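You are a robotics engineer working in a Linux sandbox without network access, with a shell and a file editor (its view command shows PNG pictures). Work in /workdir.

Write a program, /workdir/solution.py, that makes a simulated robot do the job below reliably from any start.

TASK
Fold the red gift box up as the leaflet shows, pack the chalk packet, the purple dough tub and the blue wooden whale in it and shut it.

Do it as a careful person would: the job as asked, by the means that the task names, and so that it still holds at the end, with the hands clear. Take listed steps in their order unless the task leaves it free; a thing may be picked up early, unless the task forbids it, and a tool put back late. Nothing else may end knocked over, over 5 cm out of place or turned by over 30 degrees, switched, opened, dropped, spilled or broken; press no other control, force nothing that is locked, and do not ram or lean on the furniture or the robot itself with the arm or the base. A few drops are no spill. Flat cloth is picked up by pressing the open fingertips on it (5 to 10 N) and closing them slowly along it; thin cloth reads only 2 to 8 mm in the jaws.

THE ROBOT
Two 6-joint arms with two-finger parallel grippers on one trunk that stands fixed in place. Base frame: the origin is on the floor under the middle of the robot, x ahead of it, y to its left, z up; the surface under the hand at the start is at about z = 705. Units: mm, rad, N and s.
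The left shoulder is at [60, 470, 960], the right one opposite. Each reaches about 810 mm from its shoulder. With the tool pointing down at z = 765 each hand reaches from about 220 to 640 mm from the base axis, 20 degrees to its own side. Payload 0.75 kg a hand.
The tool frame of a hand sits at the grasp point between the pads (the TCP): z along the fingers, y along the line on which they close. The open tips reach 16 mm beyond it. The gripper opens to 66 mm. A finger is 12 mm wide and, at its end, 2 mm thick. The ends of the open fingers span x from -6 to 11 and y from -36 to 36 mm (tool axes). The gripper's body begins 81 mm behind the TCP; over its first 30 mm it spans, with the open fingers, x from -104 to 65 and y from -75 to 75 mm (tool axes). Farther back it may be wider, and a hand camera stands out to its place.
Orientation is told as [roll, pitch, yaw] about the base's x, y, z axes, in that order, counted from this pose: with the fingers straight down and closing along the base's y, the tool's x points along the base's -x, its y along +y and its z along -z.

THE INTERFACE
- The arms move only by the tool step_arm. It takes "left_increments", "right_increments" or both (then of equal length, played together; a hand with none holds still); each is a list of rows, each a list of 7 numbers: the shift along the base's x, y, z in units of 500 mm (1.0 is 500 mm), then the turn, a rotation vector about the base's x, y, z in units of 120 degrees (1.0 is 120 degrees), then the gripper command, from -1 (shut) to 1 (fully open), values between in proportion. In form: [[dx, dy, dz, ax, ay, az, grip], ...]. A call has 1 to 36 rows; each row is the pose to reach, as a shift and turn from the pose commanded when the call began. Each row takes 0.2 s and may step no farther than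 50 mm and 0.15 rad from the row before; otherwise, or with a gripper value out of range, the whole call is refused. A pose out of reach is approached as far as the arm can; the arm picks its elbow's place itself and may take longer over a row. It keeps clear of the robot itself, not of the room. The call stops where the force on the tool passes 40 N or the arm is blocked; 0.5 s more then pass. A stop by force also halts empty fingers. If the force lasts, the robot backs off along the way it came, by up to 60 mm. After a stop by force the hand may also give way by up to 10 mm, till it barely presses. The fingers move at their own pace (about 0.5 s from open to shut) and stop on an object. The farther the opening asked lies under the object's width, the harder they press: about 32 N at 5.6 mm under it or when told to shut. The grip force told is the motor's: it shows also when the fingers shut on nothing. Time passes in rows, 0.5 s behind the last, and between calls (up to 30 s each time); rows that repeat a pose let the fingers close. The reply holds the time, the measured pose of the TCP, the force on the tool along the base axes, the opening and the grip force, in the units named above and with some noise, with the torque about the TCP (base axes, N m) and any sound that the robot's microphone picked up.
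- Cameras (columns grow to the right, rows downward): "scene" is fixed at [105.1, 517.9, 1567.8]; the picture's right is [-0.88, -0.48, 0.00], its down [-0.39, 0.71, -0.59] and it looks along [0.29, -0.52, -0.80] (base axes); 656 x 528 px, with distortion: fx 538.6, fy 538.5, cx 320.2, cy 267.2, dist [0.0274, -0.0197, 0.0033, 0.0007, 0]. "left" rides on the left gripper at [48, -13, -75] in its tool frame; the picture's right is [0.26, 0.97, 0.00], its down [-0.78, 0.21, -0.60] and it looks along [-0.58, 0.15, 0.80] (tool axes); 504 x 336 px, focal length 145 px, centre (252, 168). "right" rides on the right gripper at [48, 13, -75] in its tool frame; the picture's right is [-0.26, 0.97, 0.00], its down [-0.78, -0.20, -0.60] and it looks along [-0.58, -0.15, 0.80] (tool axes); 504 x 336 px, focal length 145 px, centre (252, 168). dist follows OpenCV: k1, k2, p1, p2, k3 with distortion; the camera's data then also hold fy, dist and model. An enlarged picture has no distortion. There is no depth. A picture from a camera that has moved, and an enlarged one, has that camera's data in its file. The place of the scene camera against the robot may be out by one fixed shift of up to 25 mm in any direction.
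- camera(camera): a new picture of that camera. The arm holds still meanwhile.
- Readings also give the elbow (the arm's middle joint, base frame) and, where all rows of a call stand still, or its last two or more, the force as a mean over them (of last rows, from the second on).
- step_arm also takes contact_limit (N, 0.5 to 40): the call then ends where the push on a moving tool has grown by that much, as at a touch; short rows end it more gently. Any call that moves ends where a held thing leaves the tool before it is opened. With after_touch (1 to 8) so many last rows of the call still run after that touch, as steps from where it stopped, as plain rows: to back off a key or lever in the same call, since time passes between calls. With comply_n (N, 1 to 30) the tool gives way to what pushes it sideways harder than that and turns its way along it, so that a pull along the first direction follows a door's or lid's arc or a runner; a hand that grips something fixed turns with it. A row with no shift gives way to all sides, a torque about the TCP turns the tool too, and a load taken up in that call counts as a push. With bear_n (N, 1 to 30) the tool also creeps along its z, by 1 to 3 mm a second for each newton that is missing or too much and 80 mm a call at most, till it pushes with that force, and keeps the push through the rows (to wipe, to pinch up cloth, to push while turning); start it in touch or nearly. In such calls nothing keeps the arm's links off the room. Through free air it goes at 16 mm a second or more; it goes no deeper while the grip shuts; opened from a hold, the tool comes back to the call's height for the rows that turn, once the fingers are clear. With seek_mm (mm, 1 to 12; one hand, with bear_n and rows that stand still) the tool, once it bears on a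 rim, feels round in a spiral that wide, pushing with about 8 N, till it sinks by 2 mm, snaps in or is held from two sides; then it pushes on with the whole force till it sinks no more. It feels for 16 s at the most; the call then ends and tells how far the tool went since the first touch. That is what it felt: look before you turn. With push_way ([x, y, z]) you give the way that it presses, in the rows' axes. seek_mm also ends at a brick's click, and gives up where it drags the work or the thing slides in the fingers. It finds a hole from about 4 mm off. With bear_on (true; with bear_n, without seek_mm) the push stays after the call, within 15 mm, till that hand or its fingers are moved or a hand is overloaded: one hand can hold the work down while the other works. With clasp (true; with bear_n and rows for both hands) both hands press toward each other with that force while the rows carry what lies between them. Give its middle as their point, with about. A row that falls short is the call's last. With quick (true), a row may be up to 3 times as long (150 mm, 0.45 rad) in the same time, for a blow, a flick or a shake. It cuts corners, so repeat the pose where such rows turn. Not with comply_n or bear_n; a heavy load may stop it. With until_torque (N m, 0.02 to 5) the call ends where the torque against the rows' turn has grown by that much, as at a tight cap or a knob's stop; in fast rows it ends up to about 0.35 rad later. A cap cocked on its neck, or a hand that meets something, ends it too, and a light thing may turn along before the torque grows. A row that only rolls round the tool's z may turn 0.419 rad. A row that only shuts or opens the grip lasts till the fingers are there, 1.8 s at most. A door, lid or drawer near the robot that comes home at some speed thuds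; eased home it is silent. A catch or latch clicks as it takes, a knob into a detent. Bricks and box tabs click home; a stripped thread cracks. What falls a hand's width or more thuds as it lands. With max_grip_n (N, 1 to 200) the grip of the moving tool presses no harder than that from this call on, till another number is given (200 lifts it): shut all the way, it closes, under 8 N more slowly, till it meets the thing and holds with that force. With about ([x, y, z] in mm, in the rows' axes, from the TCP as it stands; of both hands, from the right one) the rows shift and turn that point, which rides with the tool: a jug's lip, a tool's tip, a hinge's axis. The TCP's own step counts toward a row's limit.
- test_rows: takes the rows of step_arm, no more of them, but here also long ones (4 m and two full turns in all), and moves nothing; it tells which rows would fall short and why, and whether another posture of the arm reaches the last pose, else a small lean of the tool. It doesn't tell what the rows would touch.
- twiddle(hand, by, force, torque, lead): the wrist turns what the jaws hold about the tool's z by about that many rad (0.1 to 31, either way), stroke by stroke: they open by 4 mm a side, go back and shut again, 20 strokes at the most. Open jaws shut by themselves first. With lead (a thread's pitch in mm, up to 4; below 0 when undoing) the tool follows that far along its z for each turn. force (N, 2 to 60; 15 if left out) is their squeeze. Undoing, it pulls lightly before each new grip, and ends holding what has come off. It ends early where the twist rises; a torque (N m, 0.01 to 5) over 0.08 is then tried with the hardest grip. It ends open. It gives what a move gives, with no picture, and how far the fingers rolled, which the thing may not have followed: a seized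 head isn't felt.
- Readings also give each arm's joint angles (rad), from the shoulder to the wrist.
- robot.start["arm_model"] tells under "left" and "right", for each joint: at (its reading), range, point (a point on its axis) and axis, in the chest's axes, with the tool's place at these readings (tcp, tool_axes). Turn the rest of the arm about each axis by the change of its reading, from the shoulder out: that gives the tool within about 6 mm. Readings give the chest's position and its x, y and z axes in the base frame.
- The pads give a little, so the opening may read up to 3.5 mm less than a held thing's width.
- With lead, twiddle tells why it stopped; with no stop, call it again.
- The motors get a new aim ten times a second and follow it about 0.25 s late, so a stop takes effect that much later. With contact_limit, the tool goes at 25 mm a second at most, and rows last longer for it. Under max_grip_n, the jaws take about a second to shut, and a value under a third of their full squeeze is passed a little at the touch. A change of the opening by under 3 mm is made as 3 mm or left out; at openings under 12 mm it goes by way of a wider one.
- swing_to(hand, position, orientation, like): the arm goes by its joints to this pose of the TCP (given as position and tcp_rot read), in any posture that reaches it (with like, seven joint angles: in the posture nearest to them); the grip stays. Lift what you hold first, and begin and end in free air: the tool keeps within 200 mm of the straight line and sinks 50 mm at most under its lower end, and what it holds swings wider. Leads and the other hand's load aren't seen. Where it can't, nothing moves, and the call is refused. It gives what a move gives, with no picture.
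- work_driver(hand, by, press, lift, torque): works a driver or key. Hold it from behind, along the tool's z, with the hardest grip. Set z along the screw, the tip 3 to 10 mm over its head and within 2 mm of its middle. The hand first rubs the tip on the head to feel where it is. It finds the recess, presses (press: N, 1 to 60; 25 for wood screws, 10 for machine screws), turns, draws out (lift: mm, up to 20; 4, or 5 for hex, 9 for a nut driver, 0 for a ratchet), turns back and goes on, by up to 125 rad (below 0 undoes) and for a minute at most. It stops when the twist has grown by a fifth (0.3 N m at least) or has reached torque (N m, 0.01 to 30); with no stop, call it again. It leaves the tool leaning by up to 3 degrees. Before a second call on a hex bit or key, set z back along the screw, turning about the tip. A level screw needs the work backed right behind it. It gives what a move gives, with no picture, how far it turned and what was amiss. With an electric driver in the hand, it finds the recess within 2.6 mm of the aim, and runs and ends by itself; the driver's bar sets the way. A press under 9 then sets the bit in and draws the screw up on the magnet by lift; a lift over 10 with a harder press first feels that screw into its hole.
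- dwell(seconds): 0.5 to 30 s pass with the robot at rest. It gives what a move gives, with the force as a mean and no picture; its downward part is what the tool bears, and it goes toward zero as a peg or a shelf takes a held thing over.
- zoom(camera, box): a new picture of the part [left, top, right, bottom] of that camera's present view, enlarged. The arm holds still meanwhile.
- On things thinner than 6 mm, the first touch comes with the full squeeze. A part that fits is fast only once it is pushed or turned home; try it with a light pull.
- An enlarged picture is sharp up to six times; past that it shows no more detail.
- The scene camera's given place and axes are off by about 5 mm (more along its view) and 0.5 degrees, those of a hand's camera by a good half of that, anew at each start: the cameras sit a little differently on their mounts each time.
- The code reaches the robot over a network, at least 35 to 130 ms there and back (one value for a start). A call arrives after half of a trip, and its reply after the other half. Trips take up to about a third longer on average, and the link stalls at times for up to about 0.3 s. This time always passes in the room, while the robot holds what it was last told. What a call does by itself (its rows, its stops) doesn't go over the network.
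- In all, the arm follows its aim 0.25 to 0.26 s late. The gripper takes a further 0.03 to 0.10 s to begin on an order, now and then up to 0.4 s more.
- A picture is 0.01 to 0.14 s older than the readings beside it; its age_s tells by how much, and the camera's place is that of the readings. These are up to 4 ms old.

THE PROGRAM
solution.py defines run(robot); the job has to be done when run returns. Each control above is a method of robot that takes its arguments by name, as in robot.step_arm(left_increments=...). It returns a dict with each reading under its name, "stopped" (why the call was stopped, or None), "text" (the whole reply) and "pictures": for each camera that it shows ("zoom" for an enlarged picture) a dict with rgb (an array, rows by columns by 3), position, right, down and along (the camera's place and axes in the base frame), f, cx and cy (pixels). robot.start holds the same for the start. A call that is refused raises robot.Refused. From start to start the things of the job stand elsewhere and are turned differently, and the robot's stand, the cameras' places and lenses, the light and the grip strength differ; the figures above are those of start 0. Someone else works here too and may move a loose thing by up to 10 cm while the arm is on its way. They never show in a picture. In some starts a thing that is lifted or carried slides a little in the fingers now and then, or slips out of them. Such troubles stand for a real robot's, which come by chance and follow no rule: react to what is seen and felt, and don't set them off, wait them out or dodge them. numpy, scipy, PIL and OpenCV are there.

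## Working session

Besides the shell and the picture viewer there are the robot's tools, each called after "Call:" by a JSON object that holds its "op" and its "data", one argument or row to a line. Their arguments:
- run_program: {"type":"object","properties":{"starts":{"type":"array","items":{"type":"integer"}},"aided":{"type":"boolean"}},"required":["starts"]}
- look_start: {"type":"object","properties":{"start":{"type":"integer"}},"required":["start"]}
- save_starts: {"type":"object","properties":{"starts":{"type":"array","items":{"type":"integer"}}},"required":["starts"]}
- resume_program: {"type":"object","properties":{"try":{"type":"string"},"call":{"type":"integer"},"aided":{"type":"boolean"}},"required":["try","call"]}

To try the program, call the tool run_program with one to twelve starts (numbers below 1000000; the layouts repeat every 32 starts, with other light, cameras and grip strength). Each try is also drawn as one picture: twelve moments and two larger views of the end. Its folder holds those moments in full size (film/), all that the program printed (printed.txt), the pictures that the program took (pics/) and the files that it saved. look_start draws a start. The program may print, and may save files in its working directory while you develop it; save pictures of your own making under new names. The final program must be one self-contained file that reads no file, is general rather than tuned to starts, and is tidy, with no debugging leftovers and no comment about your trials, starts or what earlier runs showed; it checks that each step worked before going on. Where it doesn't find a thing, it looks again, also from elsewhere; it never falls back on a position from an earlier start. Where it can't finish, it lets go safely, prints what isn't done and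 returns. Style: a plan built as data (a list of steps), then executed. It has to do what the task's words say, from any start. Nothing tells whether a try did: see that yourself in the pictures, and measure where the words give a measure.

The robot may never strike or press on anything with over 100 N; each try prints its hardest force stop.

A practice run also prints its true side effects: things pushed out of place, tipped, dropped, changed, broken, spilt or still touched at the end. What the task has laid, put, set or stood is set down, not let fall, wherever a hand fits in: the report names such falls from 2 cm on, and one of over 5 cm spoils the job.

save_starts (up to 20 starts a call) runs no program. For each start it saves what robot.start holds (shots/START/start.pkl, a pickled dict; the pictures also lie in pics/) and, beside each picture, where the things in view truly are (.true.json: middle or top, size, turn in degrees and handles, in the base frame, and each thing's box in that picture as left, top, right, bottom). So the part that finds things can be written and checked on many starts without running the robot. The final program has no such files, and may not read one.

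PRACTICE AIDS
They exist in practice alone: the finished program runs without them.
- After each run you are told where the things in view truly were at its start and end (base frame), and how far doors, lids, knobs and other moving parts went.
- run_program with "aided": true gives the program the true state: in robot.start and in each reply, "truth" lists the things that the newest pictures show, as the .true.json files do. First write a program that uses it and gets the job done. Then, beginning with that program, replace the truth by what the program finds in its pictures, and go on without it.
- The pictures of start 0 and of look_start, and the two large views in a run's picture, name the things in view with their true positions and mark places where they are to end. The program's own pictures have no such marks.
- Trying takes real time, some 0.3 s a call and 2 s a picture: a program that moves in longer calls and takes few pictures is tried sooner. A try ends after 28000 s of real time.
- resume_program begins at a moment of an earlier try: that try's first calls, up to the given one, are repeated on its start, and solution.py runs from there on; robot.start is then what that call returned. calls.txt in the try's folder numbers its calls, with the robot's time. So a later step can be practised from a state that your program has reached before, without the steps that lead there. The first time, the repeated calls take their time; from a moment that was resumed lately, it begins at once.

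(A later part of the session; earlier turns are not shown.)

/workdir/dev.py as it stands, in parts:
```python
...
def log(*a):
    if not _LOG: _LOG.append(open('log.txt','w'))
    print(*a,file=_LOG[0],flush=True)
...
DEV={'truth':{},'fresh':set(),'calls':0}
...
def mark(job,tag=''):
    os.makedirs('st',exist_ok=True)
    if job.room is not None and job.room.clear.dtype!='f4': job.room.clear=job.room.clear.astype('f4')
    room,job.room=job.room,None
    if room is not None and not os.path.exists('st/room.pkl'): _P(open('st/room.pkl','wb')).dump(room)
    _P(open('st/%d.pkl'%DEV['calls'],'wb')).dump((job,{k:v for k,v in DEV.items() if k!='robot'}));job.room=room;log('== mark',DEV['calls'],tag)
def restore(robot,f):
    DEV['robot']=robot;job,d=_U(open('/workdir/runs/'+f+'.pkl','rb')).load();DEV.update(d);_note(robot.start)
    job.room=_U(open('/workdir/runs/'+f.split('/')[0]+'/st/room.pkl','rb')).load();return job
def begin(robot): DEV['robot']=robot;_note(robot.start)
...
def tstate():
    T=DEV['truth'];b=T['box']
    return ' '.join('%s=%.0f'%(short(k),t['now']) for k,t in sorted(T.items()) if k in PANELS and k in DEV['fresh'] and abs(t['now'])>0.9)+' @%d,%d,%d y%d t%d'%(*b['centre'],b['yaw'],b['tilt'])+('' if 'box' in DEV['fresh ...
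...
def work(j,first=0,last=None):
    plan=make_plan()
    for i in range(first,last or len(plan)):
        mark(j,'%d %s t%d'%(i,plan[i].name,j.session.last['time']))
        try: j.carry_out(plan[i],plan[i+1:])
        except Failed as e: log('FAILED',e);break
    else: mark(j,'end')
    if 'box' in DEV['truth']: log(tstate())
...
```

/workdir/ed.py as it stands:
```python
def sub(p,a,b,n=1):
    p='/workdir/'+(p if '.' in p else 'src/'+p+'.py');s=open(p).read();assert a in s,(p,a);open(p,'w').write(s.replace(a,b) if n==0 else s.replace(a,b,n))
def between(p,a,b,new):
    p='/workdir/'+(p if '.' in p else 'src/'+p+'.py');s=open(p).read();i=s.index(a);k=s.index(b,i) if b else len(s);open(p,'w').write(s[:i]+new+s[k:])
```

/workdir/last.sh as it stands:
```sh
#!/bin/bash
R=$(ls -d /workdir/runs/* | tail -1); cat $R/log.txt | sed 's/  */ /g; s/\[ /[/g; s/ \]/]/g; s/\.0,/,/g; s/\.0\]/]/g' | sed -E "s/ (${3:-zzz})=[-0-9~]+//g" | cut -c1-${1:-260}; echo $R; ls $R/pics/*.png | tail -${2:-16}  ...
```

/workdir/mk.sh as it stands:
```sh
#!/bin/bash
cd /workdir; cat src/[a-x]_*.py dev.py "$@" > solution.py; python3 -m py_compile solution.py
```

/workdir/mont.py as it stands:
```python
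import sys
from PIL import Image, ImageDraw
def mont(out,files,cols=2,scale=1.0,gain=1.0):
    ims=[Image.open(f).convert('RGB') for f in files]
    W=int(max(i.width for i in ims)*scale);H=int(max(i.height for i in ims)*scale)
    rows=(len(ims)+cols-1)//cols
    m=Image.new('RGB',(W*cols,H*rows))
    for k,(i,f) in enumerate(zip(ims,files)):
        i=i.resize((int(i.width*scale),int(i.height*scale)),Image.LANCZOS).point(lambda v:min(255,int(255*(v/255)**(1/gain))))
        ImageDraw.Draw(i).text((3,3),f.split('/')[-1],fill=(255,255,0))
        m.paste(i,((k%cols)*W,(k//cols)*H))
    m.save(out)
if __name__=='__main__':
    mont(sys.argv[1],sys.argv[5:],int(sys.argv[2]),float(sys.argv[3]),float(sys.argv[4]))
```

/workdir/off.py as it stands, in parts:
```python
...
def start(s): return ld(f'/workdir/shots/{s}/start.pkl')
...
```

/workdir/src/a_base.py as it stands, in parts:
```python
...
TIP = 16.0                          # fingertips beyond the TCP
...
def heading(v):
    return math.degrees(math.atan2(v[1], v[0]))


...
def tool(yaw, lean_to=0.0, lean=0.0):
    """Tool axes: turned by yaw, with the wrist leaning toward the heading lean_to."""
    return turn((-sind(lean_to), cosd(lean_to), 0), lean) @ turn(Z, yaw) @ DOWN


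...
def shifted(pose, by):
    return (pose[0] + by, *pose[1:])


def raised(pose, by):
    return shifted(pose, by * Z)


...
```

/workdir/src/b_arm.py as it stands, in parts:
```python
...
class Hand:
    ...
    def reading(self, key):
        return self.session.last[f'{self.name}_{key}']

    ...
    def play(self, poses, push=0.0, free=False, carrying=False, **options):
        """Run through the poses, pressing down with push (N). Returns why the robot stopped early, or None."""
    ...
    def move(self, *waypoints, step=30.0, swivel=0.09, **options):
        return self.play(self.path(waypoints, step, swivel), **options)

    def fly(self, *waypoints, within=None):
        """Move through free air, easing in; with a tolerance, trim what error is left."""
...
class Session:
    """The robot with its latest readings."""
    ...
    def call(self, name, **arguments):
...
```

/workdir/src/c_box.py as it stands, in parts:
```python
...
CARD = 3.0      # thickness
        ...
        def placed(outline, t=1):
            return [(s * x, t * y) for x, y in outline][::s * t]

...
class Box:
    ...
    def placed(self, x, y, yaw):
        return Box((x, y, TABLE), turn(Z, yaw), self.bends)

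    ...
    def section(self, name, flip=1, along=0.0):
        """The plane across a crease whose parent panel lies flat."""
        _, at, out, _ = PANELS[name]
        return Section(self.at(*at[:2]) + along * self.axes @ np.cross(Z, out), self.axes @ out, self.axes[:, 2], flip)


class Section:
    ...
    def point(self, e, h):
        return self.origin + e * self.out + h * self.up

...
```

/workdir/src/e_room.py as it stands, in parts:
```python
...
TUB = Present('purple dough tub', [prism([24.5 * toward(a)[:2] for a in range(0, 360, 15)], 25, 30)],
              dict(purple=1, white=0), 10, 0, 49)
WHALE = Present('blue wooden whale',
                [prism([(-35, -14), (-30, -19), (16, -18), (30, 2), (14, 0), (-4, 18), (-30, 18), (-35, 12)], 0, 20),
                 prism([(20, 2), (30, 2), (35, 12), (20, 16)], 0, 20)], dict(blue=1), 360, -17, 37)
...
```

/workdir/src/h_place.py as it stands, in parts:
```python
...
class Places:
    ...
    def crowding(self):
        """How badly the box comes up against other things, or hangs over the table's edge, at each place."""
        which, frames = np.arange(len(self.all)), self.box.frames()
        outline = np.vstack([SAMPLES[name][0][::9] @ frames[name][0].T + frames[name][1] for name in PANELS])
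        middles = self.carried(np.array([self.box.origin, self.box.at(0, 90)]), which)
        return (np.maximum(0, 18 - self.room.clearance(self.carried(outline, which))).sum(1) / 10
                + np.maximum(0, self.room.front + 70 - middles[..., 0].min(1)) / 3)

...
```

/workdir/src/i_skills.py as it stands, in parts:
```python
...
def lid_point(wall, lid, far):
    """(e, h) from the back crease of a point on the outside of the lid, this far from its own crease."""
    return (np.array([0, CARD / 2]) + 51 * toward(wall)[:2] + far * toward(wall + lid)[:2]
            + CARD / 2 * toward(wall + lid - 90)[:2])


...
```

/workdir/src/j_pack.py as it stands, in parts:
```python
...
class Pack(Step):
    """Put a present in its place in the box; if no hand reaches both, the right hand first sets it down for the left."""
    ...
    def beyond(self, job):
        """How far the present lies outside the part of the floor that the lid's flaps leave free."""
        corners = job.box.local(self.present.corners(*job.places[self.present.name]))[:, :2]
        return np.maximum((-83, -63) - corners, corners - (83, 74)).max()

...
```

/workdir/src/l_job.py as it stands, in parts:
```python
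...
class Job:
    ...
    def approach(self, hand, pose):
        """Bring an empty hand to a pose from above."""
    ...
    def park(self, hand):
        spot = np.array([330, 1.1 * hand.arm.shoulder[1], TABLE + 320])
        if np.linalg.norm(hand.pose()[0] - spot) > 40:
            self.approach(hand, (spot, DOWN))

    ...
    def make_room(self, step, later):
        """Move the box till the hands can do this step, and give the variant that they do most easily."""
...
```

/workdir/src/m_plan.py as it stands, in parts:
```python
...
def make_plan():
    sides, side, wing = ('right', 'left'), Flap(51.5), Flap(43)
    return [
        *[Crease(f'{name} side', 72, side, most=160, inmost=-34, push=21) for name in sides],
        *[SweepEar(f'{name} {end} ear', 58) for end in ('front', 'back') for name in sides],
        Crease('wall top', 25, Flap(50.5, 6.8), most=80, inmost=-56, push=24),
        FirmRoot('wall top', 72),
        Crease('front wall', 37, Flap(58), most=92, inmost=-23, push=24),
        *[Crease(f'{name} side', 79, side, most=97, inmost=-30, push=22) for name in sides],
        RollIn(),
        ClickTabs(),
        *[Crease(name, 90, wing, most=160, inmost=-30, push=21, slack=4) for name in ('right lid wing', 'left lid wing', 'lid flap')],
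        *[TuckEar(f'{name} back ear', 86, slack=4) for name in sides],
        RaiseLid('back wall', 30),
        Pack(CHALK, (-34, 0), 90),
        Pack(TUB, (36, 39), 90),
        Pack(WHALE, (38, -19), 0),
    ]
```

Call:
{"op": "resume_program", "data": {
  "try": "068_start29",
  "call": 897,
  "aided": true
}}

```text
start 29: the program ran to its end; ended at 1851 s after 44 calls; force stops 0; side effects: gift box on the floor; picture: runs/069_start29/film.png
truly, at the start (base frame, mm): red gift box middle [504.0, 307.0, 706.0], turned -6.0 degrees; chalk packet middle [495.0, -142.0, 720.0], turned -67.0 degrees; red gift box inside top [504.0, 309.0, 708.0], turned -6.0 degrees; purple dough tub middle [417.0, -179.0, 725.0], turned -72.0 degrees; blue wooden whale middle [333.0, -190.0, 720.0], turned -80.0 degrees; red gift box left front ear middle [376.0, 218.0, 706.0], turned to -0.0 degrees (shut 90.0, open 0.0); red gift box left side middle [387.0, 320.0, 706.0], turned to 0.0 degrees (shut 90.0, open 0.0); red gift box front wall middle [493.0, 205.0, 706.0], turned to -0.0 degrees (shut 90.0, open 0.0); red gift box wall top middle [490.0, 177.0, 706.0], turned to -0.0 degrees (shut 90.0, open 0.0); tray of presents middle [414.0, -169.0, 712.0], turned -72.0 degrees; red gift box inner wall middle [487.0, 148.0, 706.0], turned to -0.0 degrees (shut 90.0, open 0.0); red gift box left back ear middle [398.0, 421.0, 706.0], turned to 0.0 degrees (shut 90.0, open 0.0); red gift box right front ear middle [609.0, 193.0, 706.0], turned to -0.0 degrees (shut 90.0, open 0.0); red gift box back wall middle [515.0, 409.0, 706.0], turned to -0.0 degrees (shut 90.0, open 0.0); red gift box right side middle [620.0, 295.0, 706.0], turned to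 0.0 degrees (shut 90.0, open 0.0); left birch drawer middle [431.0, 194.0, 591.0], slid to 0.0 (shut 0.0, open 304.0)
truly, at the end (base frame, mm): red gift box middle [217.0, 226.0, 57.0], turned -109.0 degrees; chalk packet middle [331.0, -30.0, 715.0], turned -162.0 degrees; red gift box inside top [219.0, 225.0, 57.0], turned -109.0 degrees; purple dough tub middle [296.0, 47.0, 728.0], turned -119.0 degrees; blue wooden whale middle [265.0, 192.0, 26.0], turned -124.0 degrees; left birch drawer middle [431.0, 194.0, 591.0], slid to 0.0 (shut 0.0, open 304.0); glockenspiel mallet middle [562.0, -420.0, 713.0], turned -90.0 degrees; tray of presents middle [414.0, -169.0, 712.0], turned -72.0 degrees; sponge middle [585.0, -635.0, 721.0]; blue stacking ring middle [635.0, -20.0, 714.0], turned -90.0 degrees
truly, parts that move: red gift box left front ear turns from 90 (shut) to 0 (open) degrees: -0 at the start, -0 to -0 on the way, -0 at the end; red gift box left side turns from 90 (shut) to 0 (open) degrees: 0 at the start, 0 to 90.2 on the way, 90.2 at the end; red gift box front wall turns from 90 (shut) to 0 (open) degrees: -0 at the start, -0 to 89.5 on the way, 89.5 at the end; red gift box wall top turns from 90 (shut) to 0 (open) degrees: -0 at the start, -0 to 84.5 on the way, 84.5 at the end; red gift box inner wall turns from 90 (shut) to 0 (open) degrees: -0 at the start, -0 to 94.7 on the way, 94.6 at the end; red gift box left back ear turns from 90 (shut) to 0 (open) degrees: 0 at the start, 0 to 88.7 on the way, 87.3 at the end; red gift box right front ear turns from 90 (shut) to 0 (open) degrees: -0 at the start, -0 to -0 on the way, -0 at the end; red gift box back wall turns from 90 (shut) to 0 (open) degrees: -0 at the start, -0 to 73.7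 on the way, 48.9 at the end
```

```bash
cd /workdir && ./last.sh 230 3
```

```text
start 902 [-1. 0. 0.] bw=43 lbe=87 llw=95 ls=90 l=11 lf=99 rbe=93 rlw=95 rs=89 wt=84 @352,228,706 y-70 t0 || bw=43 lbe=87 llw=95 ls=90 l=11 lf=99 rbe=93 rlw=95 rs=89 wt=84 @352,228,706 y-70 t0
(60, 12)None 905 [2. -1. -0.] bw=61 iw=95 lbe=88 llw=95 ls=90 l=12 lf=99 rbe=93 rlw=95 rs=89 wt=84 @350,227,706 y-70 t0 || bw=61 iw=95 lbe=88 llw=95 ls=90 l=12 lf=99 rbe=93 rlw=95 rs=89 wt=84 @350,227,706 y-70 t0
(75, 14)None 908 [3. -2. -1.] bw=66 iw=95 lbe=88 llw=95 ls=90 l=14 lf=99 rbe=93 rlw=95 rs=89 wt=84 @323,215,707 y-69 t0 || bw=66 iw=95 lbe=88 llw=95 ls=90 l=14 lf=99 rbe=93 rlw=95 rs=89 wt=84 @323,215,707 y-69 t0
(88, 17)None 911 [2. -1. -0.] bw=74 iw=95 lbe=89 llw=95 ls=90 l=15 lf=99 rbe=93 rlw=95 rs=89 wt=84 @307,208,706 y-67 t0 || bw=74 iw=95 lbe=89 llw=95 ls=90 l=15 lf=99 rbe=93 rlw=95 rs=89 wt=84 @307,208,707 y-67 t0
(89, 40)None 914 [1. -2. -0.] bw=53 iw=95 lbe=88 llw=95 ls=90 l=12 lf=99 rbe=93 rlw=95 rs=89 wt=84 @239,182,701 y-70 t15 || bw=49 iw=95 lbe=87 llw=95 ls=90 l=11 lf=99 rbe=93 rlw=95 rs=89 wt=84 @222,182,695 y-72 t17
 call 915 step_arm None ['heard: thud']
(88, 60)None 917 [1. -0. 1.] @217,226,57 y-109 t42 || @217,226,57 y-109 t42
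(87, 70)None 920 [1. -1. 1.] @217,226,57 y-109 t42 || @217,226,57 y-109 t42
(84, 77)None 923 [0. -0. 1.] @217,226,57 y-109 t42 || @217,226,57 y-109 t42
(82, 83)None 926 [0. -1. 1.] @217,226,57 y-109 t42 || @217,226,57 y-109 t42
(85, 86)None 929 [0. 0. 2.] @217,226,57 y-109 t42 || @217,226,57 y-109 t42
(90, 90)None 932 [0. -1. 1.] @217,226,57 y-109 t42 || @217,226,57 y-109 t42
== mark 932 
pressed 935 [-1. 1. 1.] @217,226,57 y-109 t42 || @217,226,57 y-109 t42
off 938 [1. -1. -3.] @217,226,57 y-109 t42 || @217,226,57 y-109 t42
later 941 [0. -1. -2.] @217,226,57 y-109 t42 || @217,226,57 y-109 t42
/workdir/runs/069_start29
995_scene 997_left 998_scene 
```

```bash
cd /workdir && cat > src/k_shut.py <<'E'
# ---------------------------------------------------------------- shutting

class Shut(Step):
    """The right hand stands against the front wall while the left swings the lid over and presses it home."""

    name, variants = 'shut the lid', list(product((0, 180), (0, 40, -40)))
    # The bends of the back wall and the lid, and the lean of the hand.
    OVER = [(60, 12, 62), (75, 14, 62), (88, 17, 58), (89, 40, 50), (88, 58, 45)]
    DOWN = [(87, 70, 35), (84, 77, 28), (82, 83, 22), (85, 86, 18), (90, 90, 15)]

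    def on_lid(self, box, flip, wall, lid, lean, far=122):
        back = box.section('back wall')
        axes = tool(heading(back.out) + flip, heading(back.out), lean)
        return back.point(*lid_point(wall, lid, far)) - (TIP + 2) * axes[:, 2], axes, 40

    def stop(self, box, slant, off):
        front = box.section('front wall')
        axes = tool(heading(front.out) + slant + 180, heading(front.out) + slant, 55)
        return front.point(CARD + off, 41) - TIP * axes[:, 2], axes, 0

    def tracks(self, job, variant):
        first = self.on_lid(job.box, variant[0], min(job.box.bends['back wall'], 60), job.box.bends['lid'], 62)
        return {job.left: [shifted(first, 22 * job.box.axes[:, 1]), first,
                           *[self.on_lid(job.box, variant[0], *at) for at in self.OVER + self.DOWN]],
                job.right: [self.stop(job.box, variant[1], off) for off in (45, -6)]}
E
cat > r.py <<'E'
def run(robot):
    j=restore(robot,'068_start29/st/897');h=j.left;S=Shut()
    v=j.make_room(S,[]);j.park(h)
    a,b=S.tracks(j,v)[j.right]
    j.approach(j.right,raised(a,40));j.right.fly(a,within=2);j.right.move(b,step=5);mark(j,str(v))
    def st(tag):
        j.session.call('camera',camera='scene');log(tag,DEV['calls'],np.round(h.reading('ft_force')),tstate())
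    j.box=j.box.placed(*j.box.at(0,6)[:2],j.box.yaw)
    T=S.tracks(j,v)[h]
    j.approach(h,raised(T[0],50));h.fly(T[0],within=2);st('start');h.move(T[1],step=5)
    for at,p in zip(S.OVER+S.DOWN,T[2:]):
        s=h.move(p,step=5,swivel=.05);st(str(at)+str(s))
        if at==S.OVER[-1]: mark(j);j.right.move(shifted(a,-30*j.box.axes[:,1]));st('right off')
    mark(j)
    h.play([h.goal]*8,10,bear_n=15,push_way=[0,0,-1]);st('pressed')
    h.move(raised(h.goal,60),step=4);st('off');j.session.call('dwell',seconds=10);st('later')
E
./mk.sh r.py
```

```text
(no output)
```

Call:
{"op": "resume_program", "data": {
  "try": "068_start29",
  "call": 897,
  "aided": true
}}

```text
start 29: the program ran to its end; ended at 1887 s after 56 calls; force stops 0; side effects: gift dough on the floor; gift box lid is still touched; chalk packet was let fall 5 cm into its place; picture: runs/070_start29/film.png
truly, at the start (base frame, mm): red gift box middle [504.0, 307.0, 706.0], turned -6.0 degrees; chalk packet middle [495.0, -142.0, 720.0], turned -67.0 degrees; red gift box inside top [504.0, 309.0, 708.0], turned -6.0 degrees; purple dough tub middle [417.0, -179.0, 725.0], turned -72.0 degrees; blue wooden whale middle [333.0, -190.0, 720.0], turned -80.0 degrees; red gift box left front ear middle [376.0, 218.0, 706.0], turned to -0.0 degrees (shut 90.0, open 0.0); red gift box left side middle [387.0, 320.0, 706.0], turned to 0.0 degrees (shut 90.0, open 0.0); red gift box front wall middle [493.0, 205.0, 706.0], turned to -0.0 degrees (shut 90.0, open 0.0); red gift box wall top middle [490.0, 177.0, 706.0], turned to -0.0 degrees (shut 90.0, open 0.0); tray of presents middle [414.0, -169.0, 712.0], turned -72.0 degrees; red gift box inner wall middle [487.0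, 148.0, 706.0], turned to -0.0 degrees (shut 90.0, open 0.0); red gift box left back ear middle [398.0, 421.0, 706.0], turned to 0.0 degrees (shut 90.0, open 0.0); red gift box right front ear middle [609.0, 193.0, 706.0], turned to -0.0 degrees (shut 90.0, open 0.0); red gift box back wall middle [515.0, 409.0, 706.0], turned to -0.0 degrees (shut 90.0, open 0.0); red gift box right side middle [620.0, 295.0, 706.0], turned to 0.0 degrees (shut 90.0, open 0.0); left birch drawer middle [431.0, 194.0, 591.0], slid to 0.0 (shut 0.0, open 304.0)
truly, at the end (base frame, mm): red gift box middle [338.0, 161.0, 706.0], turned -26.0 degrees; chalk packet middle [307.0, -90.0, 715.0], turned -157.0 degrees; red gift box inside top [338.0, 163.0, 708.0], turned -26.0 degrees; purple dough tub middle [312.0, 381.0, 23.0], turned -141.0 degrees; blue wooden whale middle [373.0, 125.0, 718.0], turned -31.0 degrees; red gift box lid flap middle [320.0, 125.0, 824.0], turned to 99.0 degrees (shut 90.0, open 0.0); red gift box lid middle [349.0, 185.0, 800.0], turned to 60.9 degrees (shut 90.0, open 0.0); red gift box front wall middle [304.0, 92.0, 732.0], turned to 89.5 degrees (shut 90.0, open 0.0); red gift box inner wall middle [307.0, 99.0, 733.0], turned to 94.6 degrees (shut 90.0, open 0.0); red gift box wall top middle [306.0, 95.0, 758.0], turned to 84.6 degrees (shut 90.0, open 0.0); red gift box left lid wing middle [266.0, 209.0, 786.0], turned to 94.7 degrees (shut 90.0, open 0.0); red gift box right lid wing middle [420.0, 135.0, 786.0], turned to 94.7 degrees (shut 90.0, open 0.0); red gift box back wall middle [372.0, 234.0, 732.0], turned to 82.3 degrees (shut 90.0, open 0.0); red gift box left side middle [255.0, 201.0, 732.0], turned to 90.2 degrees (shut 90.0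, open 0.0); red gift box right side middle [420.0, 122.0, 732.0], turned to 89.6 degrees (shut 90.0, open 0.0); red gift box right back ear middle [426.0, 200.0, 732.0], turned to 89.6 degrees (shut 90.0, open 0.0)
truly, parts that move: red gift box left front ear turns from 90 (shut) to 0 (open) degrees: -0 at the start, -0 to -0 on the way, -0 at the end; red gift box left side turns from 90 (shut) to 0 (open) degrees: 0 at the start, 0 to 90.2 on the way, 90.2 at the end; red gift box front wall turns from 90 (shut) to 0 (open) degrees: -0 at the start, -0 to 89.5 on the way, 89.5 at the end; red gift box wall top turns from 90 (shut) to 0 (open) degrees: -0 at the start, -0 to 84.6 on the way, 84.6 at the end; red gift box inner wall turns from 90 (shut) to 0 (open) degrees: -0 at the start, -0 to 94.6 on the way, 94.6 at the end; red gift box left back ear turns from 90 (shut) to 0 (open) degrees: 0 at the start, 0 to 90.1 on the way, 89.2 at the end; red gift box right front ear turns from 90 (shut) to 0 (open) degrees: -0 at the start, -0 to -0 on the way, -0 at the end; red gift box back wall turns from 90 (shut) to 0 (open) degrees: -0 at the start, -0 to 90.6 on the way, 82.3 at the end
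```

```bash
cd /workdir && ./last.sh 230 3 'iw|wt|ls|rs'
```

```text
 move [352. 221. -71.] [352. 181. -26.] 4
 l 901 0.89 352,223/-70 [1 -4 0]/95 
 S 913 0.96 352,180/-26 [1 -8 -2] 
 try (180, 40) ease 1.0
 call 920 step_arm None ['heard: thud']
== mark 920 (180, 40)
start 924 [-3. -1. 0.] bw=42 fw=90 llw=95 l=10 lf=99 rbe=93 rlw=95 @352,189,706 y-25 t0
(60, 12, 62)None 927 [3. 0. -2.] bw=59 fw=90 lbe=88 llw=95 l=12 lf=99 rlw=95 @352,189,706 y-25 t0
(75, 14, 62)None 929 [3. 1. -1.] bw=69 fw=90 lbe=88 llw=95 l=14 lf=99 rlw=95 @346,177,706 y-25 t0
(88, 17, 58)None 931 [2. 1. -2.] bw=83 fw=90 lbe=89 llw=95 l=16 lf=99 rlw=95 @346,177,707 y-25 t0
(89, 40, 50)None 933 [1. 1. -0.] bw=90 fw=90 lbe=90 llw=95 l=28 lf=99 rlw=95 @346,177,710 y-25 t3
(88, 58, 45)None 935 [-0. 1. 2.] bw=90 fw=90 lbe=90 llw=95 l=49 lf=99 rlw=95 @347,176,707 y-26 t1
== mark 935 
right off 937 [1. 1. 3.] bw=90 fw=90 lbe=90 llw=95 l=48 lf=99 rbe=93 rlw=95 @345,173,706 y-26 t0
(87, 70, 35)None 939 [-0. 1. 0.] bw=90 fw=90 lbe=90 llw=95 l=61 lf=99 rlw=95 @345,172,706 y-26 t0
(84, 77, 28)None 941 [-0. -0. 1.] bw=90 fw=90 lbe=90 llw=95 l=66 lf=99 rlw=95 @345,172,706 y-26 t0
(82, 83, 22)None 943 [-2. 0. 2.] bw=90 fw=90 llw=95 l=71 lf=99 rbe=93 rlw=95 @346,172,706 y-26 t0
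(85, 86, 18)None 945 [-1. 1. 2.] bw=90 fw=90 llw=95 l=79 lf=99 rbe=93 rlw=95 @346,172,706 y-26 t0
(90, 90, 15)None 947 [-5. 10. 28.] bw=91 fw=90 llw=95 l=81 lf=99 rbe=93 rlw=94 @349,166,706 y-25 t0
== mark 947 
pressed 949 [4. -1. 16.] bw=90 fw=90 llw=95 l=81 lf=99 rbe=93 rlw=95 @348,167,706 y-25 t0
off 951 [1. 0. -2.] bw=83 fw=90 lbe=89 llw=95 l=62 lf=99 rlw=95 @338,162,706 y-26 t0
later 953 [-0. -0. -1.] bw=82 fw=90 llw=95 l=61 lf=99 rbe=90 rlw=95 @338,161,706 y-26 t0
/workdir/runs/070_start29
994_scene 996_scene 998_scene 
```

```bash
cd /workdir && ls runs/070_start29/film runs/070_start29/pics/*.png | head -30 | tr '\n' ' '; sed -n '895,925p' runs/070_start29/calls.txt | cut -c1-110; python3 mont.py v/m.png 3 0.85 1.3 $(ls runs/070_start29/pics/*.png | head -4) $(ls runs/070_start29/pics/*.png | tail -2)
```

```text
runs/070_start29/pics/1000_scene.png runs/070_start29/pics/1002_scene.png runs/070_start29/pics/1004_scene.png runs/070_start29/pics/1006_scene.png runs/070_start29/pics/1008_scene.png runs/070_start29/pics/1010_scene.png runs/070_start29/pics/1012_scene.png runs/070_start29/pics/1014_scene.png runs/070_start29/pics/1016_scene.png runs/070_start29/pics/1018_scene.png runs/070_start29/pics/1020_scene.png runs/070_start29/pics/964_zoom.png runs/070_start29/pics/968_left.png runs/070_start29/pics/980_zoom.png runs/070_start29/pics/991_scene.png runs/070_start29/pics/994_scene.png runs/070_start29/pics/996_scene.png runs/070_start29/pics/998_scene.png  runs/070_start29/film: 00_1808s.png 01_1847s.png 02_1855s.png 03_1857s.png 04_1863s.png 05_1864s.png 06_1867s.png 07_1868s.png 08_1871s.png 09_1873s.png 895 1812.2 s swing_to
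896 1813.2 s dwell
897 1808.0 s zoom
898 1811.0 s swing_to
899 1812.5 s step_arm
900 1813.6 s dwell
901 1813.6 s camera
902 1815.5 s step_arm
903 1816.5 s step_arm
904 1817.5 s step_arm
905 1818.7 s step_arm
906 1822.7 s step_arm
907 1823.8 s step_arm
908 1824.8 s step_arm
909 1826.4 s step_arm
910 1827.6 s step_arm
911 1829.2 s swing_to
912 1830.3 s dwell
913 1830.4 s zoom
914 1832.3 s swing_to
915 1834.4 s swing_to
916 1836.4 s step_arm
917 1837.8 s step_arm
918 1838.7 s step_arm
919 1839.7 s step_arm
920 1842.5 s step_arm
921 1844.8 s swing_to
922 1846.0 s step_arm
923 1847.4 s step_arm
924 1847.5 s camera
925 1849.1 s step_arm
```

View /workdir/v/m.png

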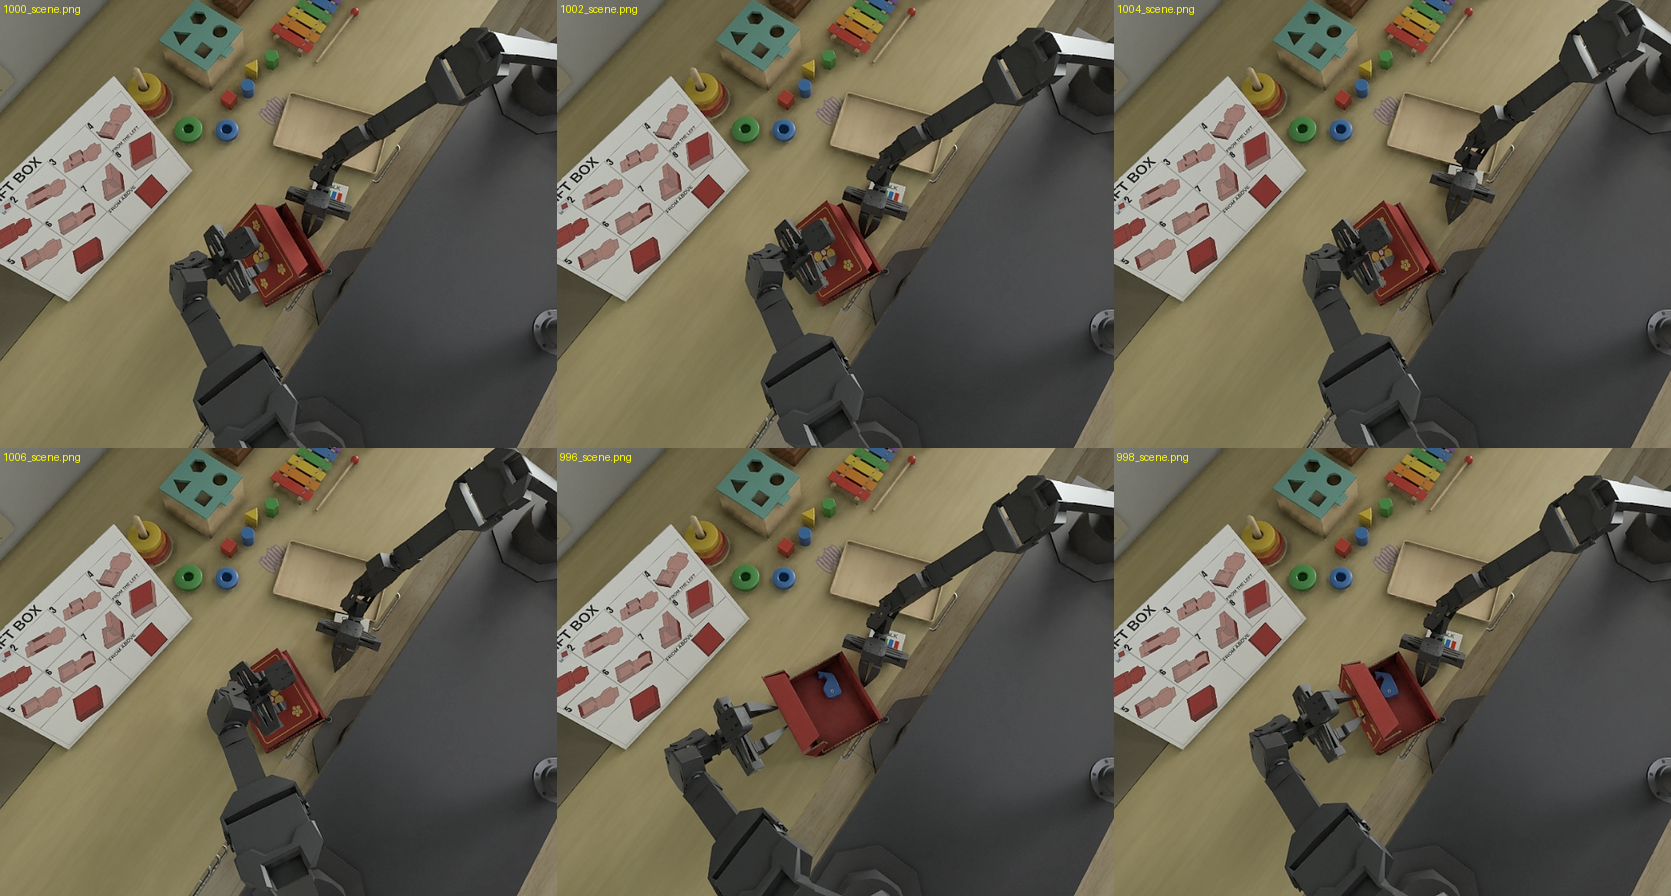

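```bash
cd /workdir && paste <(sed -n '750,776p' runs/068_start29/calls.txt | cut -c1-40) <(sed -n '750,776p' runs/070_start29/calls.txt | cut -c1-40) | tr '\n' '|'; cat > r.py <<'E'
def run(robot):
    begin(robot);S=Session(robot);log({k:v for k,v in robot.start.items() if k.startswith('left') or k=='time'})
    r=S.call('camera',camera='left');log(DEV['truth'].get('chalk packet'))
    r=S.call('camera',camera='scene')
E
./mk.sh r.py
```

```text
750 1581.7 s swing_to	750 1581.7 s swing_to|751 1583.9 s swing_to	751 1583.9 s swing_to|752 1585.7 s step_arm	752 1585.7 s step_arm|753 1586.7 s dwell	753 1586.7 s dwell|754 1586.8 s zoom	754 1586.8 s zoom|755 1588.5 s step_arm	755 1588.5 s step_arm|756 1589.4 s step_arm	756 1589.4 s step_arm|757 1590.4 s step_arm	757 1590.4 s step_arm|758 1591.5 s dwell	758 1591.5 s dwell|759 1591.5 s zoom	759 1591.5 s zoom|760 1592.8 s step_arm	760 1592.8 s step_arm|761 1593.8 s step_arm	761 1593.8 s step_arm|762 1594.8 s step_arm	762 1594.8 s step_arm|763 1597.7 s step_arm	763 1597.7 s step_arm|764 1599.3 s step_arm	764 1599.3 s step_arm|765 1605.1 s step_arm	765 1605.1 s step_arm|766 1607.5 s step_arm	766 1607.5 s step_arm|767 1610.2 s step_arm	767 1610.2 s step_arm|768 1611.4 s step_arm	768 1611.4 s step_arm|769 1613.4 s step_arm	769 1613.4 s step_arm|770 1615.0 s step_arm	770 1615.0 s step_arm|771 1616.2 s step_arm	771 1616.2 s step_arm|772 1617.4 s swing_to	772 1617.4 s swing_to|773 1618.4 s dwell	773 1618.4 s dwell|774 1618.5 s zoom	774 1618.5 s zoom|775 1620.3 s swing_to	775 1620.3 s swing_to|776 1621.4 s dwell	776 1621.4 s dwell|
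```

Call:
{"op": "resume_program", "data": {
  "try": "068_start29",
  "call": 763,
  "aided": true
}}

```text
start 29: the program ran to its end; ended at 1598 s after 2 calls; force stops 0; side effects: none; picture: runs/071_start29/film.png
truly, at the start (base frame, mm): red gift box middle [504.0, 307.0, 706.0], turned -6.0 degrees; chalk packet middle [495.0, -142.0, 720.0], turned -67.0 degrees; red gift box inside top [504.0, 309.0, 708.0], turned -6.0 degrees; purple dough tub middle [417.0, -179.0, 725.0], turned -72.0 degrees; blue wooden whale middle [333.0, -190.0, 720.0], turned -80.0 degrees; red gift box left front ear middle [376.0, 218.0, 706.0], turned to -0.0 degrees (shut 90.0, open 0.0); red gift box left side middle [387.0, 320.0, 706.0], turned to 0.0 degrees (shut 90.0, open 0.0); red gift box front wall middle [493.0, 205.0, 706.0], turned to -0.0 degrees (shut 90.0, open 0.0); red gift box wall top middle [490.0, 177.0, 706.0], turned to -0.0 degrees (shut 90.0, open 0.0); tray of presents middle [414.0, -169.0, 712.0], turned -72.0 degrees; red gift box inner wall middle [487.0, 148.0, 706.0], turned to -0.0 degrees (shut 90.0, open 0.0); red gift box left back ear middle [398.0, 421.0, 706.0], turned to 0.0 degrees (shut 90.0, open 0.0); red gift box right front ear middle [609.0, 193.0, 706.0], turned to -0.0 degrees (shut 90.0, open 0.0); red gift box back wall middle [515.0, 409.0, 706.0], turned to -0.0 degrees (shut 90.0, open 0.0); red gift box right side middle [620.0, 295.0, 706.0], turned to 0.0 degrees (shut 90.0, open 0.0); left birch drawer middle [431.0, 194.0, 591.0], slid to 0.0 (shut 0.0, open 304.0)
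truly, at the end (base frame, mm): red gift box middle [352.0, 228.0, 706.0], turned -70.0 degrees; chalk packet middle [318.0, 5.0, 715.0], turned -150.0 degrees; red gift box inside top [353.0, 229.0, 708.0], turned -70.0 degrees; purple dough tub middle [417.0, -179.0, 725.0], turned -72.0 degrees; blue wooden whale middle [333.0, -190.0, 720.0], turned -80.0 degrees; red gift box right side middle [383.0, 142.0, 732.0], turned to 89.4 degrees (shut 90.0, open 0.0); red gift box front wall middle [280.0, 202.0, 732.0], turned to 89.5 degrees (shut 90.0, open 0.0); tray of presents middle [414.0, -169.0, 712.0], turned -72.0 degrees; red gift box inner wall middle [286.0, 204.0, 733.0], turned to 94.6 degrees (shut 90.0, open 0.0); red gift box wall top middle [283.0, 203.0, 758.0], turned to 84.5 degrees (shut 90.0, open 0.0); red gift box right back ear middle [441.0, 194.0, 732.0], turned to 92.6 degrees (shut 90.0, open 0.0); left birch drawer middle [431.0, 194.0, 591.0], slid to 0.0 (shut 0.0, open 304.0); red gift box back wall middle [441.0, 261.0, 724.0], turned to 42.8 degrees (shut 90.0, open 0.0); red gift box right lid wing middle [516.0, 198.0, 813.0], turned to 94.7 degrees (shut 90.0, open 0.0); middle birch drawer middle [431.0, -228.0, 591.0], slid to 0.0 (shut 0.0, open 304.0); red gift box left side middle [320.0, 314.0, 732.0], turned to 90.2 degrees (shut 90.0, open 0.0)
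truly, parts that move: red gift box left front ear turns from 90 (shut) to 0 (open) degrees: -0 at the start, -0 to -0 on the way, -0 at the end; red gift box left side turns from 90 (shut) to 0 (open) degrees: 0 at the start, 0 to 90.2 on the way, 90.2 at the end; red gift box front wall turns from 90 (shut) to 0 (open) degrees: -0 at the start, -0 to 89.5 on the way, 89.5 at the end; red gift box wall top turns from 90 (shut) to 0 (open) degrees: -0 at the start, -0 to 84.5 on the way, 84.5 at the end; red gift box inner wall turns from 90 (shut) to 0 (open) degrees: -0 at the start, -0 to 94.7 on the way, 94.6 at the end; red gift box left back ear turns from 90 (shut) to 0 (open) degrees: 0 at the start, 0 to 86.8 on the way, 86.8 at the end; red gift box right front ear turns from 90 (shut) to 0 (open) degrees: -0 at the start, -0 to -0 on the way, -0 at the end; red gift box back wall turns from 90 (shut) to 0 (open) degrees: -0 at the start, -0 to 45.3 on the way, 42.8 at the end
```

```bash
cd /workdir && ./last.sh 600 3
```

```text
{'time': 1597.7, 'left_position': [321.1, 7.8, 725.8], 'left_tcp_rot': [0.023, -0.049, 0.466], 'left_ft_force': [-1.2, 2.5, 1.4], 'left_wrist_torque': [0.08, 0.01, 0], 'left_finger_gap': 65.9, 'left_gripper_force': 0, 'left_joint angles': [1.075, 0.96, 0, 1.166, -0.056, 1.037, 1.569], 'left_elbow': [193.1, 223.9, 1083.1], "left joints allow a turn about the tool's z of": [4.538, -1.396]}
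{'name': 'chalk packet', 'centre': [318, 5, 715], 'size': [85, 50, 20], 'yaw': -150, 'tilt': 0, 'foot_top_z': [705, 725]}
/workdir/runs/071_start29
828_left 829_scene 
```

```bash
cd /workdir && cat > r.py <<'E'
def run(robot):
    begin(robot);S=Session(robot)
    def st(tag):
        S.call('camera',camera='left');t=DEV['truth'].get('chalk packet');log(tag,S.last['time'],S.last['left_position'],S.last['left_finger_gap'],S.last['left_gripper_force'],t['centre'],t['yaw'],t['tilt'])
    st('start')
    for k in range(4):
        for dz,dy in((20,0),(48,0),(0,120),(0,-120),(-48,0),(-20,0)):
            n=max(2,abs(dz+dy)//14);r=S.call('step_arm',left_increments=[[0,dy/500*i/n,dz/500*i/n,0,0,0,-1] for i in range(1,n+1)]);st((dz,dy))
            if r['stopped']: return
E
./mk.sh r.py
```

```text
(no output)
```

Call:
{"op": "resume_program", "data": {
  "try": "068_start29",
  "call": 764,
  "aided": true
}}

```text
start 29: the program ran to its end; ended at 1636 s after 49 calls; force stops 0; side effects: gift chalk is still touched; picture: runs/072_start29/film.png
truly, at the start (base frame, mm): red gift box middle [504.0, 307.0, 706.0], turned -6.0 degrees; chalk packet middle [495.0, -142.0, 720.0], turned -67.0 degrees; red gift box inside top [504.0, 309.0, 708.0], turned -6.0 degrees; purple dough tub middle [417.0, -179.0, 725.0], turned -72.0 degrees; blue wooden whale middle [333.0, -190.0, 720.0], turned -80.0 degrees; red gift box left front ear middle [376.0, 218.0, 706.0], turned to -0.0 degrees (shut 90.0, open 0.0); red gift box left side middle [387.0, 320.0, 706.0], turned to 0.0 degrees (shut 90.0, open 0.0); red gift box front wall middle [493.0, 205.0, 706.0], turned to -0.0 degrees (shut 90.0, open 0.0); red gift box wall top middle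 [490.0, 177.0, 706.0], turned to -0.0 degrees (shut 90.0, open 0.0); tray of presents middle [414.0, -169.0, 712.0], turned -72.0 degrees; red gift box inner wall middle [487.0, 148.0, 706.0], turned to -0.0 degrees (shut 90.0, open 0.0); red gift box left back ear middle [398.0, 421.0, 706.0], turned to 0.0 degrees (shut 90.0, open 0.0); red gift box right front ear middle [609.0, 193.0, 706.0], turned to -0.0 degrees (shut 90.0, open 0.0); red gift box back wall middle [515.0, 409.0, 706.0], turned to -0.0 degrees (shut 90.0, open 0.0); red gift box right side middle [620.0, 295.0, 706.0], turned to 0.0 degrees (shut 90.0, open 0.0); left birch drawer middle [431.0, 194.0, 591.0], slid to 0.0 (shut 0.0, open 304.0)
truly, at the end (base frame, mm): red gift box middle [352.0, 228.0, 706.0], turned -70.0 degrees; chalk packet middle [318.0, 7.0, 715.0], turned -151.0 degrees; red gift box inside top [353.0, 229.0, 708.0], turned -70.0 degrees; purple dough tub middle [417.0, -179.0, 725.0], turned -72.0 degrees; blue wooden whale middle [333.0, -190.0, 720.0], turned -80.0 degrees; red gift box right front ear middle [304.0, 145.0, 732.0], turned to 89.6 degrees (shut 90.0, open 0.0); red gift box right side middle [383.0, 142.0, 732.0], turned to 89.4 degrees (shut 90.0, open 0.0); red gift box front wall middle [280.0, 202.0, 732.0], turned to 89.5 degrees (shut 90.0, open 0.0); red gift box inner wall middle [286.0, 204.0, 733.0], turned to 94.6 degrees (shut 90.0, open 0.0); tray of presents middle [414.0, -169.0, 712.0], turned -72.0 degrees; red gift box wall top middle [283.0, 203.0, 758.0], turned to 84.5 degrees (shut 90.0, open 0.0); red gift box right back ear middle [441.0, 194.0, 732.0], turned to 92.6 degrees (shut 90.0, open 0.0); left birch drawer middle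 [431.0, 194.0, 591.0], slid to 0.0 (shut 0.0, open 304.0); red gift box back wall middle [441.0, 261.0, 724.0], turned to 42.8 degrees (shut 90.0, open 0.0); red gift box right lid wing middle [516.0, 198.0, 813.0], turned to 94.7 degrees (shut 90.0, open 0.0); middle birch drawer middle [431.0, -228.0, 591.0], slid to 0.0 (shut 0.0, open 304.0)
truly, parts that move: red gift box left front ear turns from 90 (shut) to 0 (open) degrees: -0 at the start, -0 to -0 on the way, -0 at the end; red gift box left side turns from 90 (shut) to 0 (open) degrees: 0 at the start, 0 to 90.2 on the way, 90.2 at the end; red gift box front wall turns from 90 (shut) to 0 (open) degrees: -0 at the start, -0 to 89.5 on the way, 89.5 at the end; red gift box wall top turns from 90 (shut) to 0 (open) degrees: -0 at the start, -0 to 84.5 on the way, 84.5 at the end; red gift box inner wall turns from 90 (shut) to 0 (open) degrees: -0 at the start, -0 to 94.6 on the way, 94.6 at the end; red gift box left back ear turns from 90 (shut) to 0 (open) degrees: 0 at the start, 0 to 86.8 on the way, 86.8 at the end; red gift box right front ear turns from 90 (shut) to 0 (open) degrees: -0 at the start, -0 to 89.6 on the way, 89.6 at the end; red gift box back wall turns from 90 (shut) to 0 (open) degrees: -0 at the start, -0 to 42.8 on the way, 42.8 at the end
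```

```bash
cd /workdir && ./last.sh 200 3
```

```text
start 1599.3 [321, 8.2, 725.7] 49.5 7.8 [318, 6, 715] -150.0 0
(20, 0) 1600.3 [318.6, 12.4, 727.7] 49.5 7.7 [315, 10, 717] -150.0 1
(48, 0) 1601.6 [318.6, 14.1, 775.3] 49.5 7.7 [314, 12, 765] -151.0 2
(0, 120) 1603.8 [319, 128.3, 786.6] 49.5 8.0 [315, 126, 776] -150.0 1
(0, -120) 1606.1 [322.1, 9.3, 792.6] 49.5 7.5 [318, 7, 782] -151.0 0
(-48, 0) 1607.3 [322.3, 8.2, 747.6] 49.5 8.0 [319, 6, 737] -151.0 0
(-20, 0) 1608.4 [320.8, 10.1, 725.8] 49.5 7.7 [318, 8, 715] -150.0 0
(20, 0) 1609.4 [319.3, 13.6, 729.4] 49.5 7.9 [316, 11, 719] -150.0 1
(48, 0) 1610.7 [319.1, 13.2, 778.8] 49.5 7.6 [315, 11, 768] -151.0 1
(0, 120) 1612.9 [318.9, 129.6, 785.8] 49.5 7.6 [315, 127, 775] -150.0 1
(0, -120) 1615.2 [322.3, 10.6, 792.7] 49.5 7.9 [319, 8, 782] -151.0 0
(-48, 0) 1616.4 [322.7, 8.5, 748.6] 49.5 7.5 [319, 6, 738] -151.0 0
(-20, 0) 1617.4 [321.2, 10.9, 725.8] 49.5 7.8 [318, 9, 715] -150.0 0
(20, 0) 1618.5 [318.5, 15, 727.6] 49.5 8.1 [315, 13, 717] -150.0 2
(48, 0) 1619.7 [319.8, 13.6, 774.9] 49.5 8.0 [316, 11, 764] -151.0 2
(0, 120) 1622.0 [319.8, 127.7, 785.6] 49.5 8.1 [316, 125, 775] -150.0 1
(0, -120) 1624.2 [322.1, 8.9, 790.7] 49.5 7.3 [318, 6, 780] -151.0 0
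(-48, 0) 1625.5 [322.4, 7.2, 747.9] 49.5 7.4 [319, 5, 737] -151.0 0
(-20, 0) 1626.5 [320.9, 9.3, 725.7] 49.5 7.2 [318, 7, 715] -151.0 0
(20, 0) 1627.6 [319.4, 12.8, 729.1] 49.5 7.2 [316, 11, 718] -151.0 1
(48, 0) 1628.8 [319.8, 12.5, 775.8] 49.5 7.7 [316, 10, 765] -151.0 1
(0, 120) 1631.1 [317.7, 128.9, 786.6] 49.5 7.5 [314, 127, 776] -150.0 1
(0, -120) 1633.3 [321.7, 9.2, 790.2] 49.5 7.7 [318, 7, 780] -151.0 0
(-48, 0) 1634.6 [321, 9.1, 743.5] 49.5 7.3 [318, 7, 733] -151.0 0
(-20, 0) 1635.6 [320.8, 9.3, 725.7] 49.5 7.7 [318, 7, 715] -151.0 0
/workdir/runs/072_start29
874_left 876_left 878_left 
```

```bash
cd /workdir && python3 - <<'E'
from ed import *
sub('m_plan',"Pack(TUB, (36, 39), 90)","Pack(TUB, (34, 39), 90)")
sub('m_plan',"Pack(WHALE, (38, -19), 0),\n","Pack(WHALE, (33, -19), 0),\n        Shut(),\n")
sub('j_pack',"(-83, -63) - corners, corners - (83, 74)","(-79, -61) - corners, corners - (79, 74)")
sub('k_shut',"for off in (45, -6)","for off in (45, 1)")
sub('h_place',"self.room.front + 70 - middles","self.room.front + 85 - middles")
E
cat > r.py <<'E'
def run(robot):
    j=restore(robot,'067_start29/st/695');j.surveyed=False;j.doubts['left lid wing']=3
    work(j,19,22);h=j.left;S=Shut()
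    v=j.make_room(S,[]);j.park(h)
    a,b=S.tracks(j,v)[j.right]
    j.approach(j.right,raised(a,40));j.right.fly(a,within=2);j.right.move(b,step=5);mark(j,str(v))
    def st(tag):
        j.session.call('camera',camera='scene');log(tag,DEV['calls'],np.round(h.reading('ft_force')),tstate())
    T=S.tracks(j,v)[h]
    j.approach(h,raised(T[0],50));h.fly(T[0],within=2);st('start');h.move(T[1],step=5)
    for at,p in zip(S.OVER+S.DOWN,T[2:]):
        s=h.move(p,step=5,swivel=.05);st(str(at)+str(s))
        if at==S.OVER[-1]: mark(j);j.right.move(shifted(a,-30*j.box.axes[:,1]));st('right off')
    mark(j)
    h.play([h.goal]*8,10,bear_n=15,push_way=[0,0,-1]);st('pressed')
    h.move(raised(h.goal,60),step=4);st('off');j.session.call('dwell',seconds=10);st('later')
E
./mk.sh r.py
```

```text
(no output)
```

Call:
{"op": "resume_program", "data": {
  "try": "067_start29",
  "call": 695,
  "aided": true
}}

```text
start 29: the program ran to its end; ended at 1865 s after 244 calls; force stops 0; side effects: gift box lid is still touched; picture: runs/073_start29/film.png
truly, at the start (base frame, mm): red gift box middle [504.0, 307.0, 706.0], turned -6.0 degrees; chalk packet middle [495.0, -142.0, 720.0], turned -67.0 degrees; red gift box inside top [504.0, 309.0, 708.0], turned -6.0 degrees; purple dough tub middle [417.0, -179.0, 725.0], turned -72.0 degrees; blue wooden whale middle [333.0, -190.0, 720.0], turned -80.0 degrees; red gift box left front ear middle [376.0, 218.0, 706.0], turned to -0.0 degrees (shut 90.0, open 0.0); red gift box left side middle [387.0, 320.0, 706.0], turned to 0.0 degrees (shut 90.0, open 0.0); red gift box front wall middle [493.0, 205.0, 706.0], turned to -0.0 degrees (shut 90.0, open 0.0); red gift box wall top middle [490.0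, 177.0, 706.0], turned to -0.0 degrees (shut 90.0, open 0.0); tray of presents middle [414.0, -169.0, 712.0], turned -72.0 degrees; red gift box inner wall middle [487.0, 148.0, 706.0], turned to -0.0 degrees (shut 90.0, open 0.0); red gift box left back ear middle [398.0, 421.0, 706.0], turned to 0.0 degrees (shut 90.0, open 0.0); red gift box right front ear middle [609.0, 193.0, 706.0], turned to -0.0 degrees (shut 90.0, open 0.0); red gift box back wall middle [515.0, 409.0, 706.0], turned to -0.0 degrees (shut 90.0, open 0.0); red gift box right side middle [620.0, 295.0, 706.0], turned to 0.0 degrees (shut 90.0, open 0.0); left birch drawer middle [431.0, 194.0, 591.0], slid to 0.0 (shut 0.0, open 304.0)
truly, at the end (base frame, mm): red gift box middle [348.0, 227.0, 706.0], turned -40.0 degrees; chalk packet middle [323.0, 247.0, 718.0], turned -130.0 degrees; red gift box inside top [350.0, 228.0, 708.0], turned -40.0 degrees; purple dough tub middle [402.0, 233.0, 723.0], turned -22.0 degrees; blue wooden whale middle [362.0, 190.0, 718.0], turned -39.0 degrees; red gift box lid flap middle [313.0, 185.0, 794.0], turned to 99.2 degrees (shut 90.0, open 0.0); red gift box lid middle [358.0, 239.0, 786.0], turned to 71.4 degrees (shut 90.0, open 0.0); red gift box wall top middle [301.0, 171.0, 758.0], turned to 84.6 degrees (shut 90.0, open 0.0); red gift box front wall middle [299.0, 168.0, 732.0], turned to 89.5 degrees (shut 90.0, open 0.0); red gift box inner wall middle [303.0, 174.0, 733.0], turned to 94.5 degrees (shut 90.0, open 0.0); red gift box right lid wing middle [417.0, 176.0, 769.0], turned to 94.7 degrees (shut 90.0, open 0.0); red gift box left lid wing middle [286.0, 286.0, 769.0], turned to 94.7 degrees (shut 90.0, open 0.0); red gift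 box right side middle [418.0, 168.0, 732.0], turned to 89.7 degrees (shut 90.0, open 0.0); red gift box left side middle [278.0, 286.0, 732.0], turned to 89.9 degrees (shut 90.0, open 0.0); red gift box back wall middle [399.0, 287.0, 732.0], turned to 85.0 degrees (shut 90.0, open 0.0); red gift box right back ear middle [444.0, 243.0, 732.0], turned to 89.3 degrees (shut 90.0, open 0.0)
truly, parts that move: red gift box left front ear turns from 90 (shut) to 0 (open) degrees: -0 at the start, -0 to 89.6 on the way, 89.6 at the end; red gift box left side turns from 90 (shut) to 0 (open) degrees: 0 at the start, 0 to 90 on the way, 89.9 at the end; red gift box front wall turns from 90 (shut) to 0 (open) degrees: -0 at the start, -0 to 89.5 on the way, 89.5 at the end; red gift box wall top turns from 90 (shut) to 0 (open) degrees: -0 at the start, -0 to 84.6 on the way, 84.6 at the end; red gift box inner wall turns from 90 (shut) to 0 (open) degrees: -0 at the start, -0 to 94.7 on the way, 94.5 at the end; red gift box left back ear turns from 90 (shut) to 0 (open) degrees: 0 at the start, 0 to 90.8 on the way, 89.3 at the end; red gift box right front ear turns from 90 (shut) to 0 (open) degrees: -0 at the start, -0 to 89.6 on the way, 89.6 at the end; red gift box back wall turns from 90 (shut) to 0 (open) degrees: -0 at the start, -0 to 90.6 on the way, 85 at the end
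```

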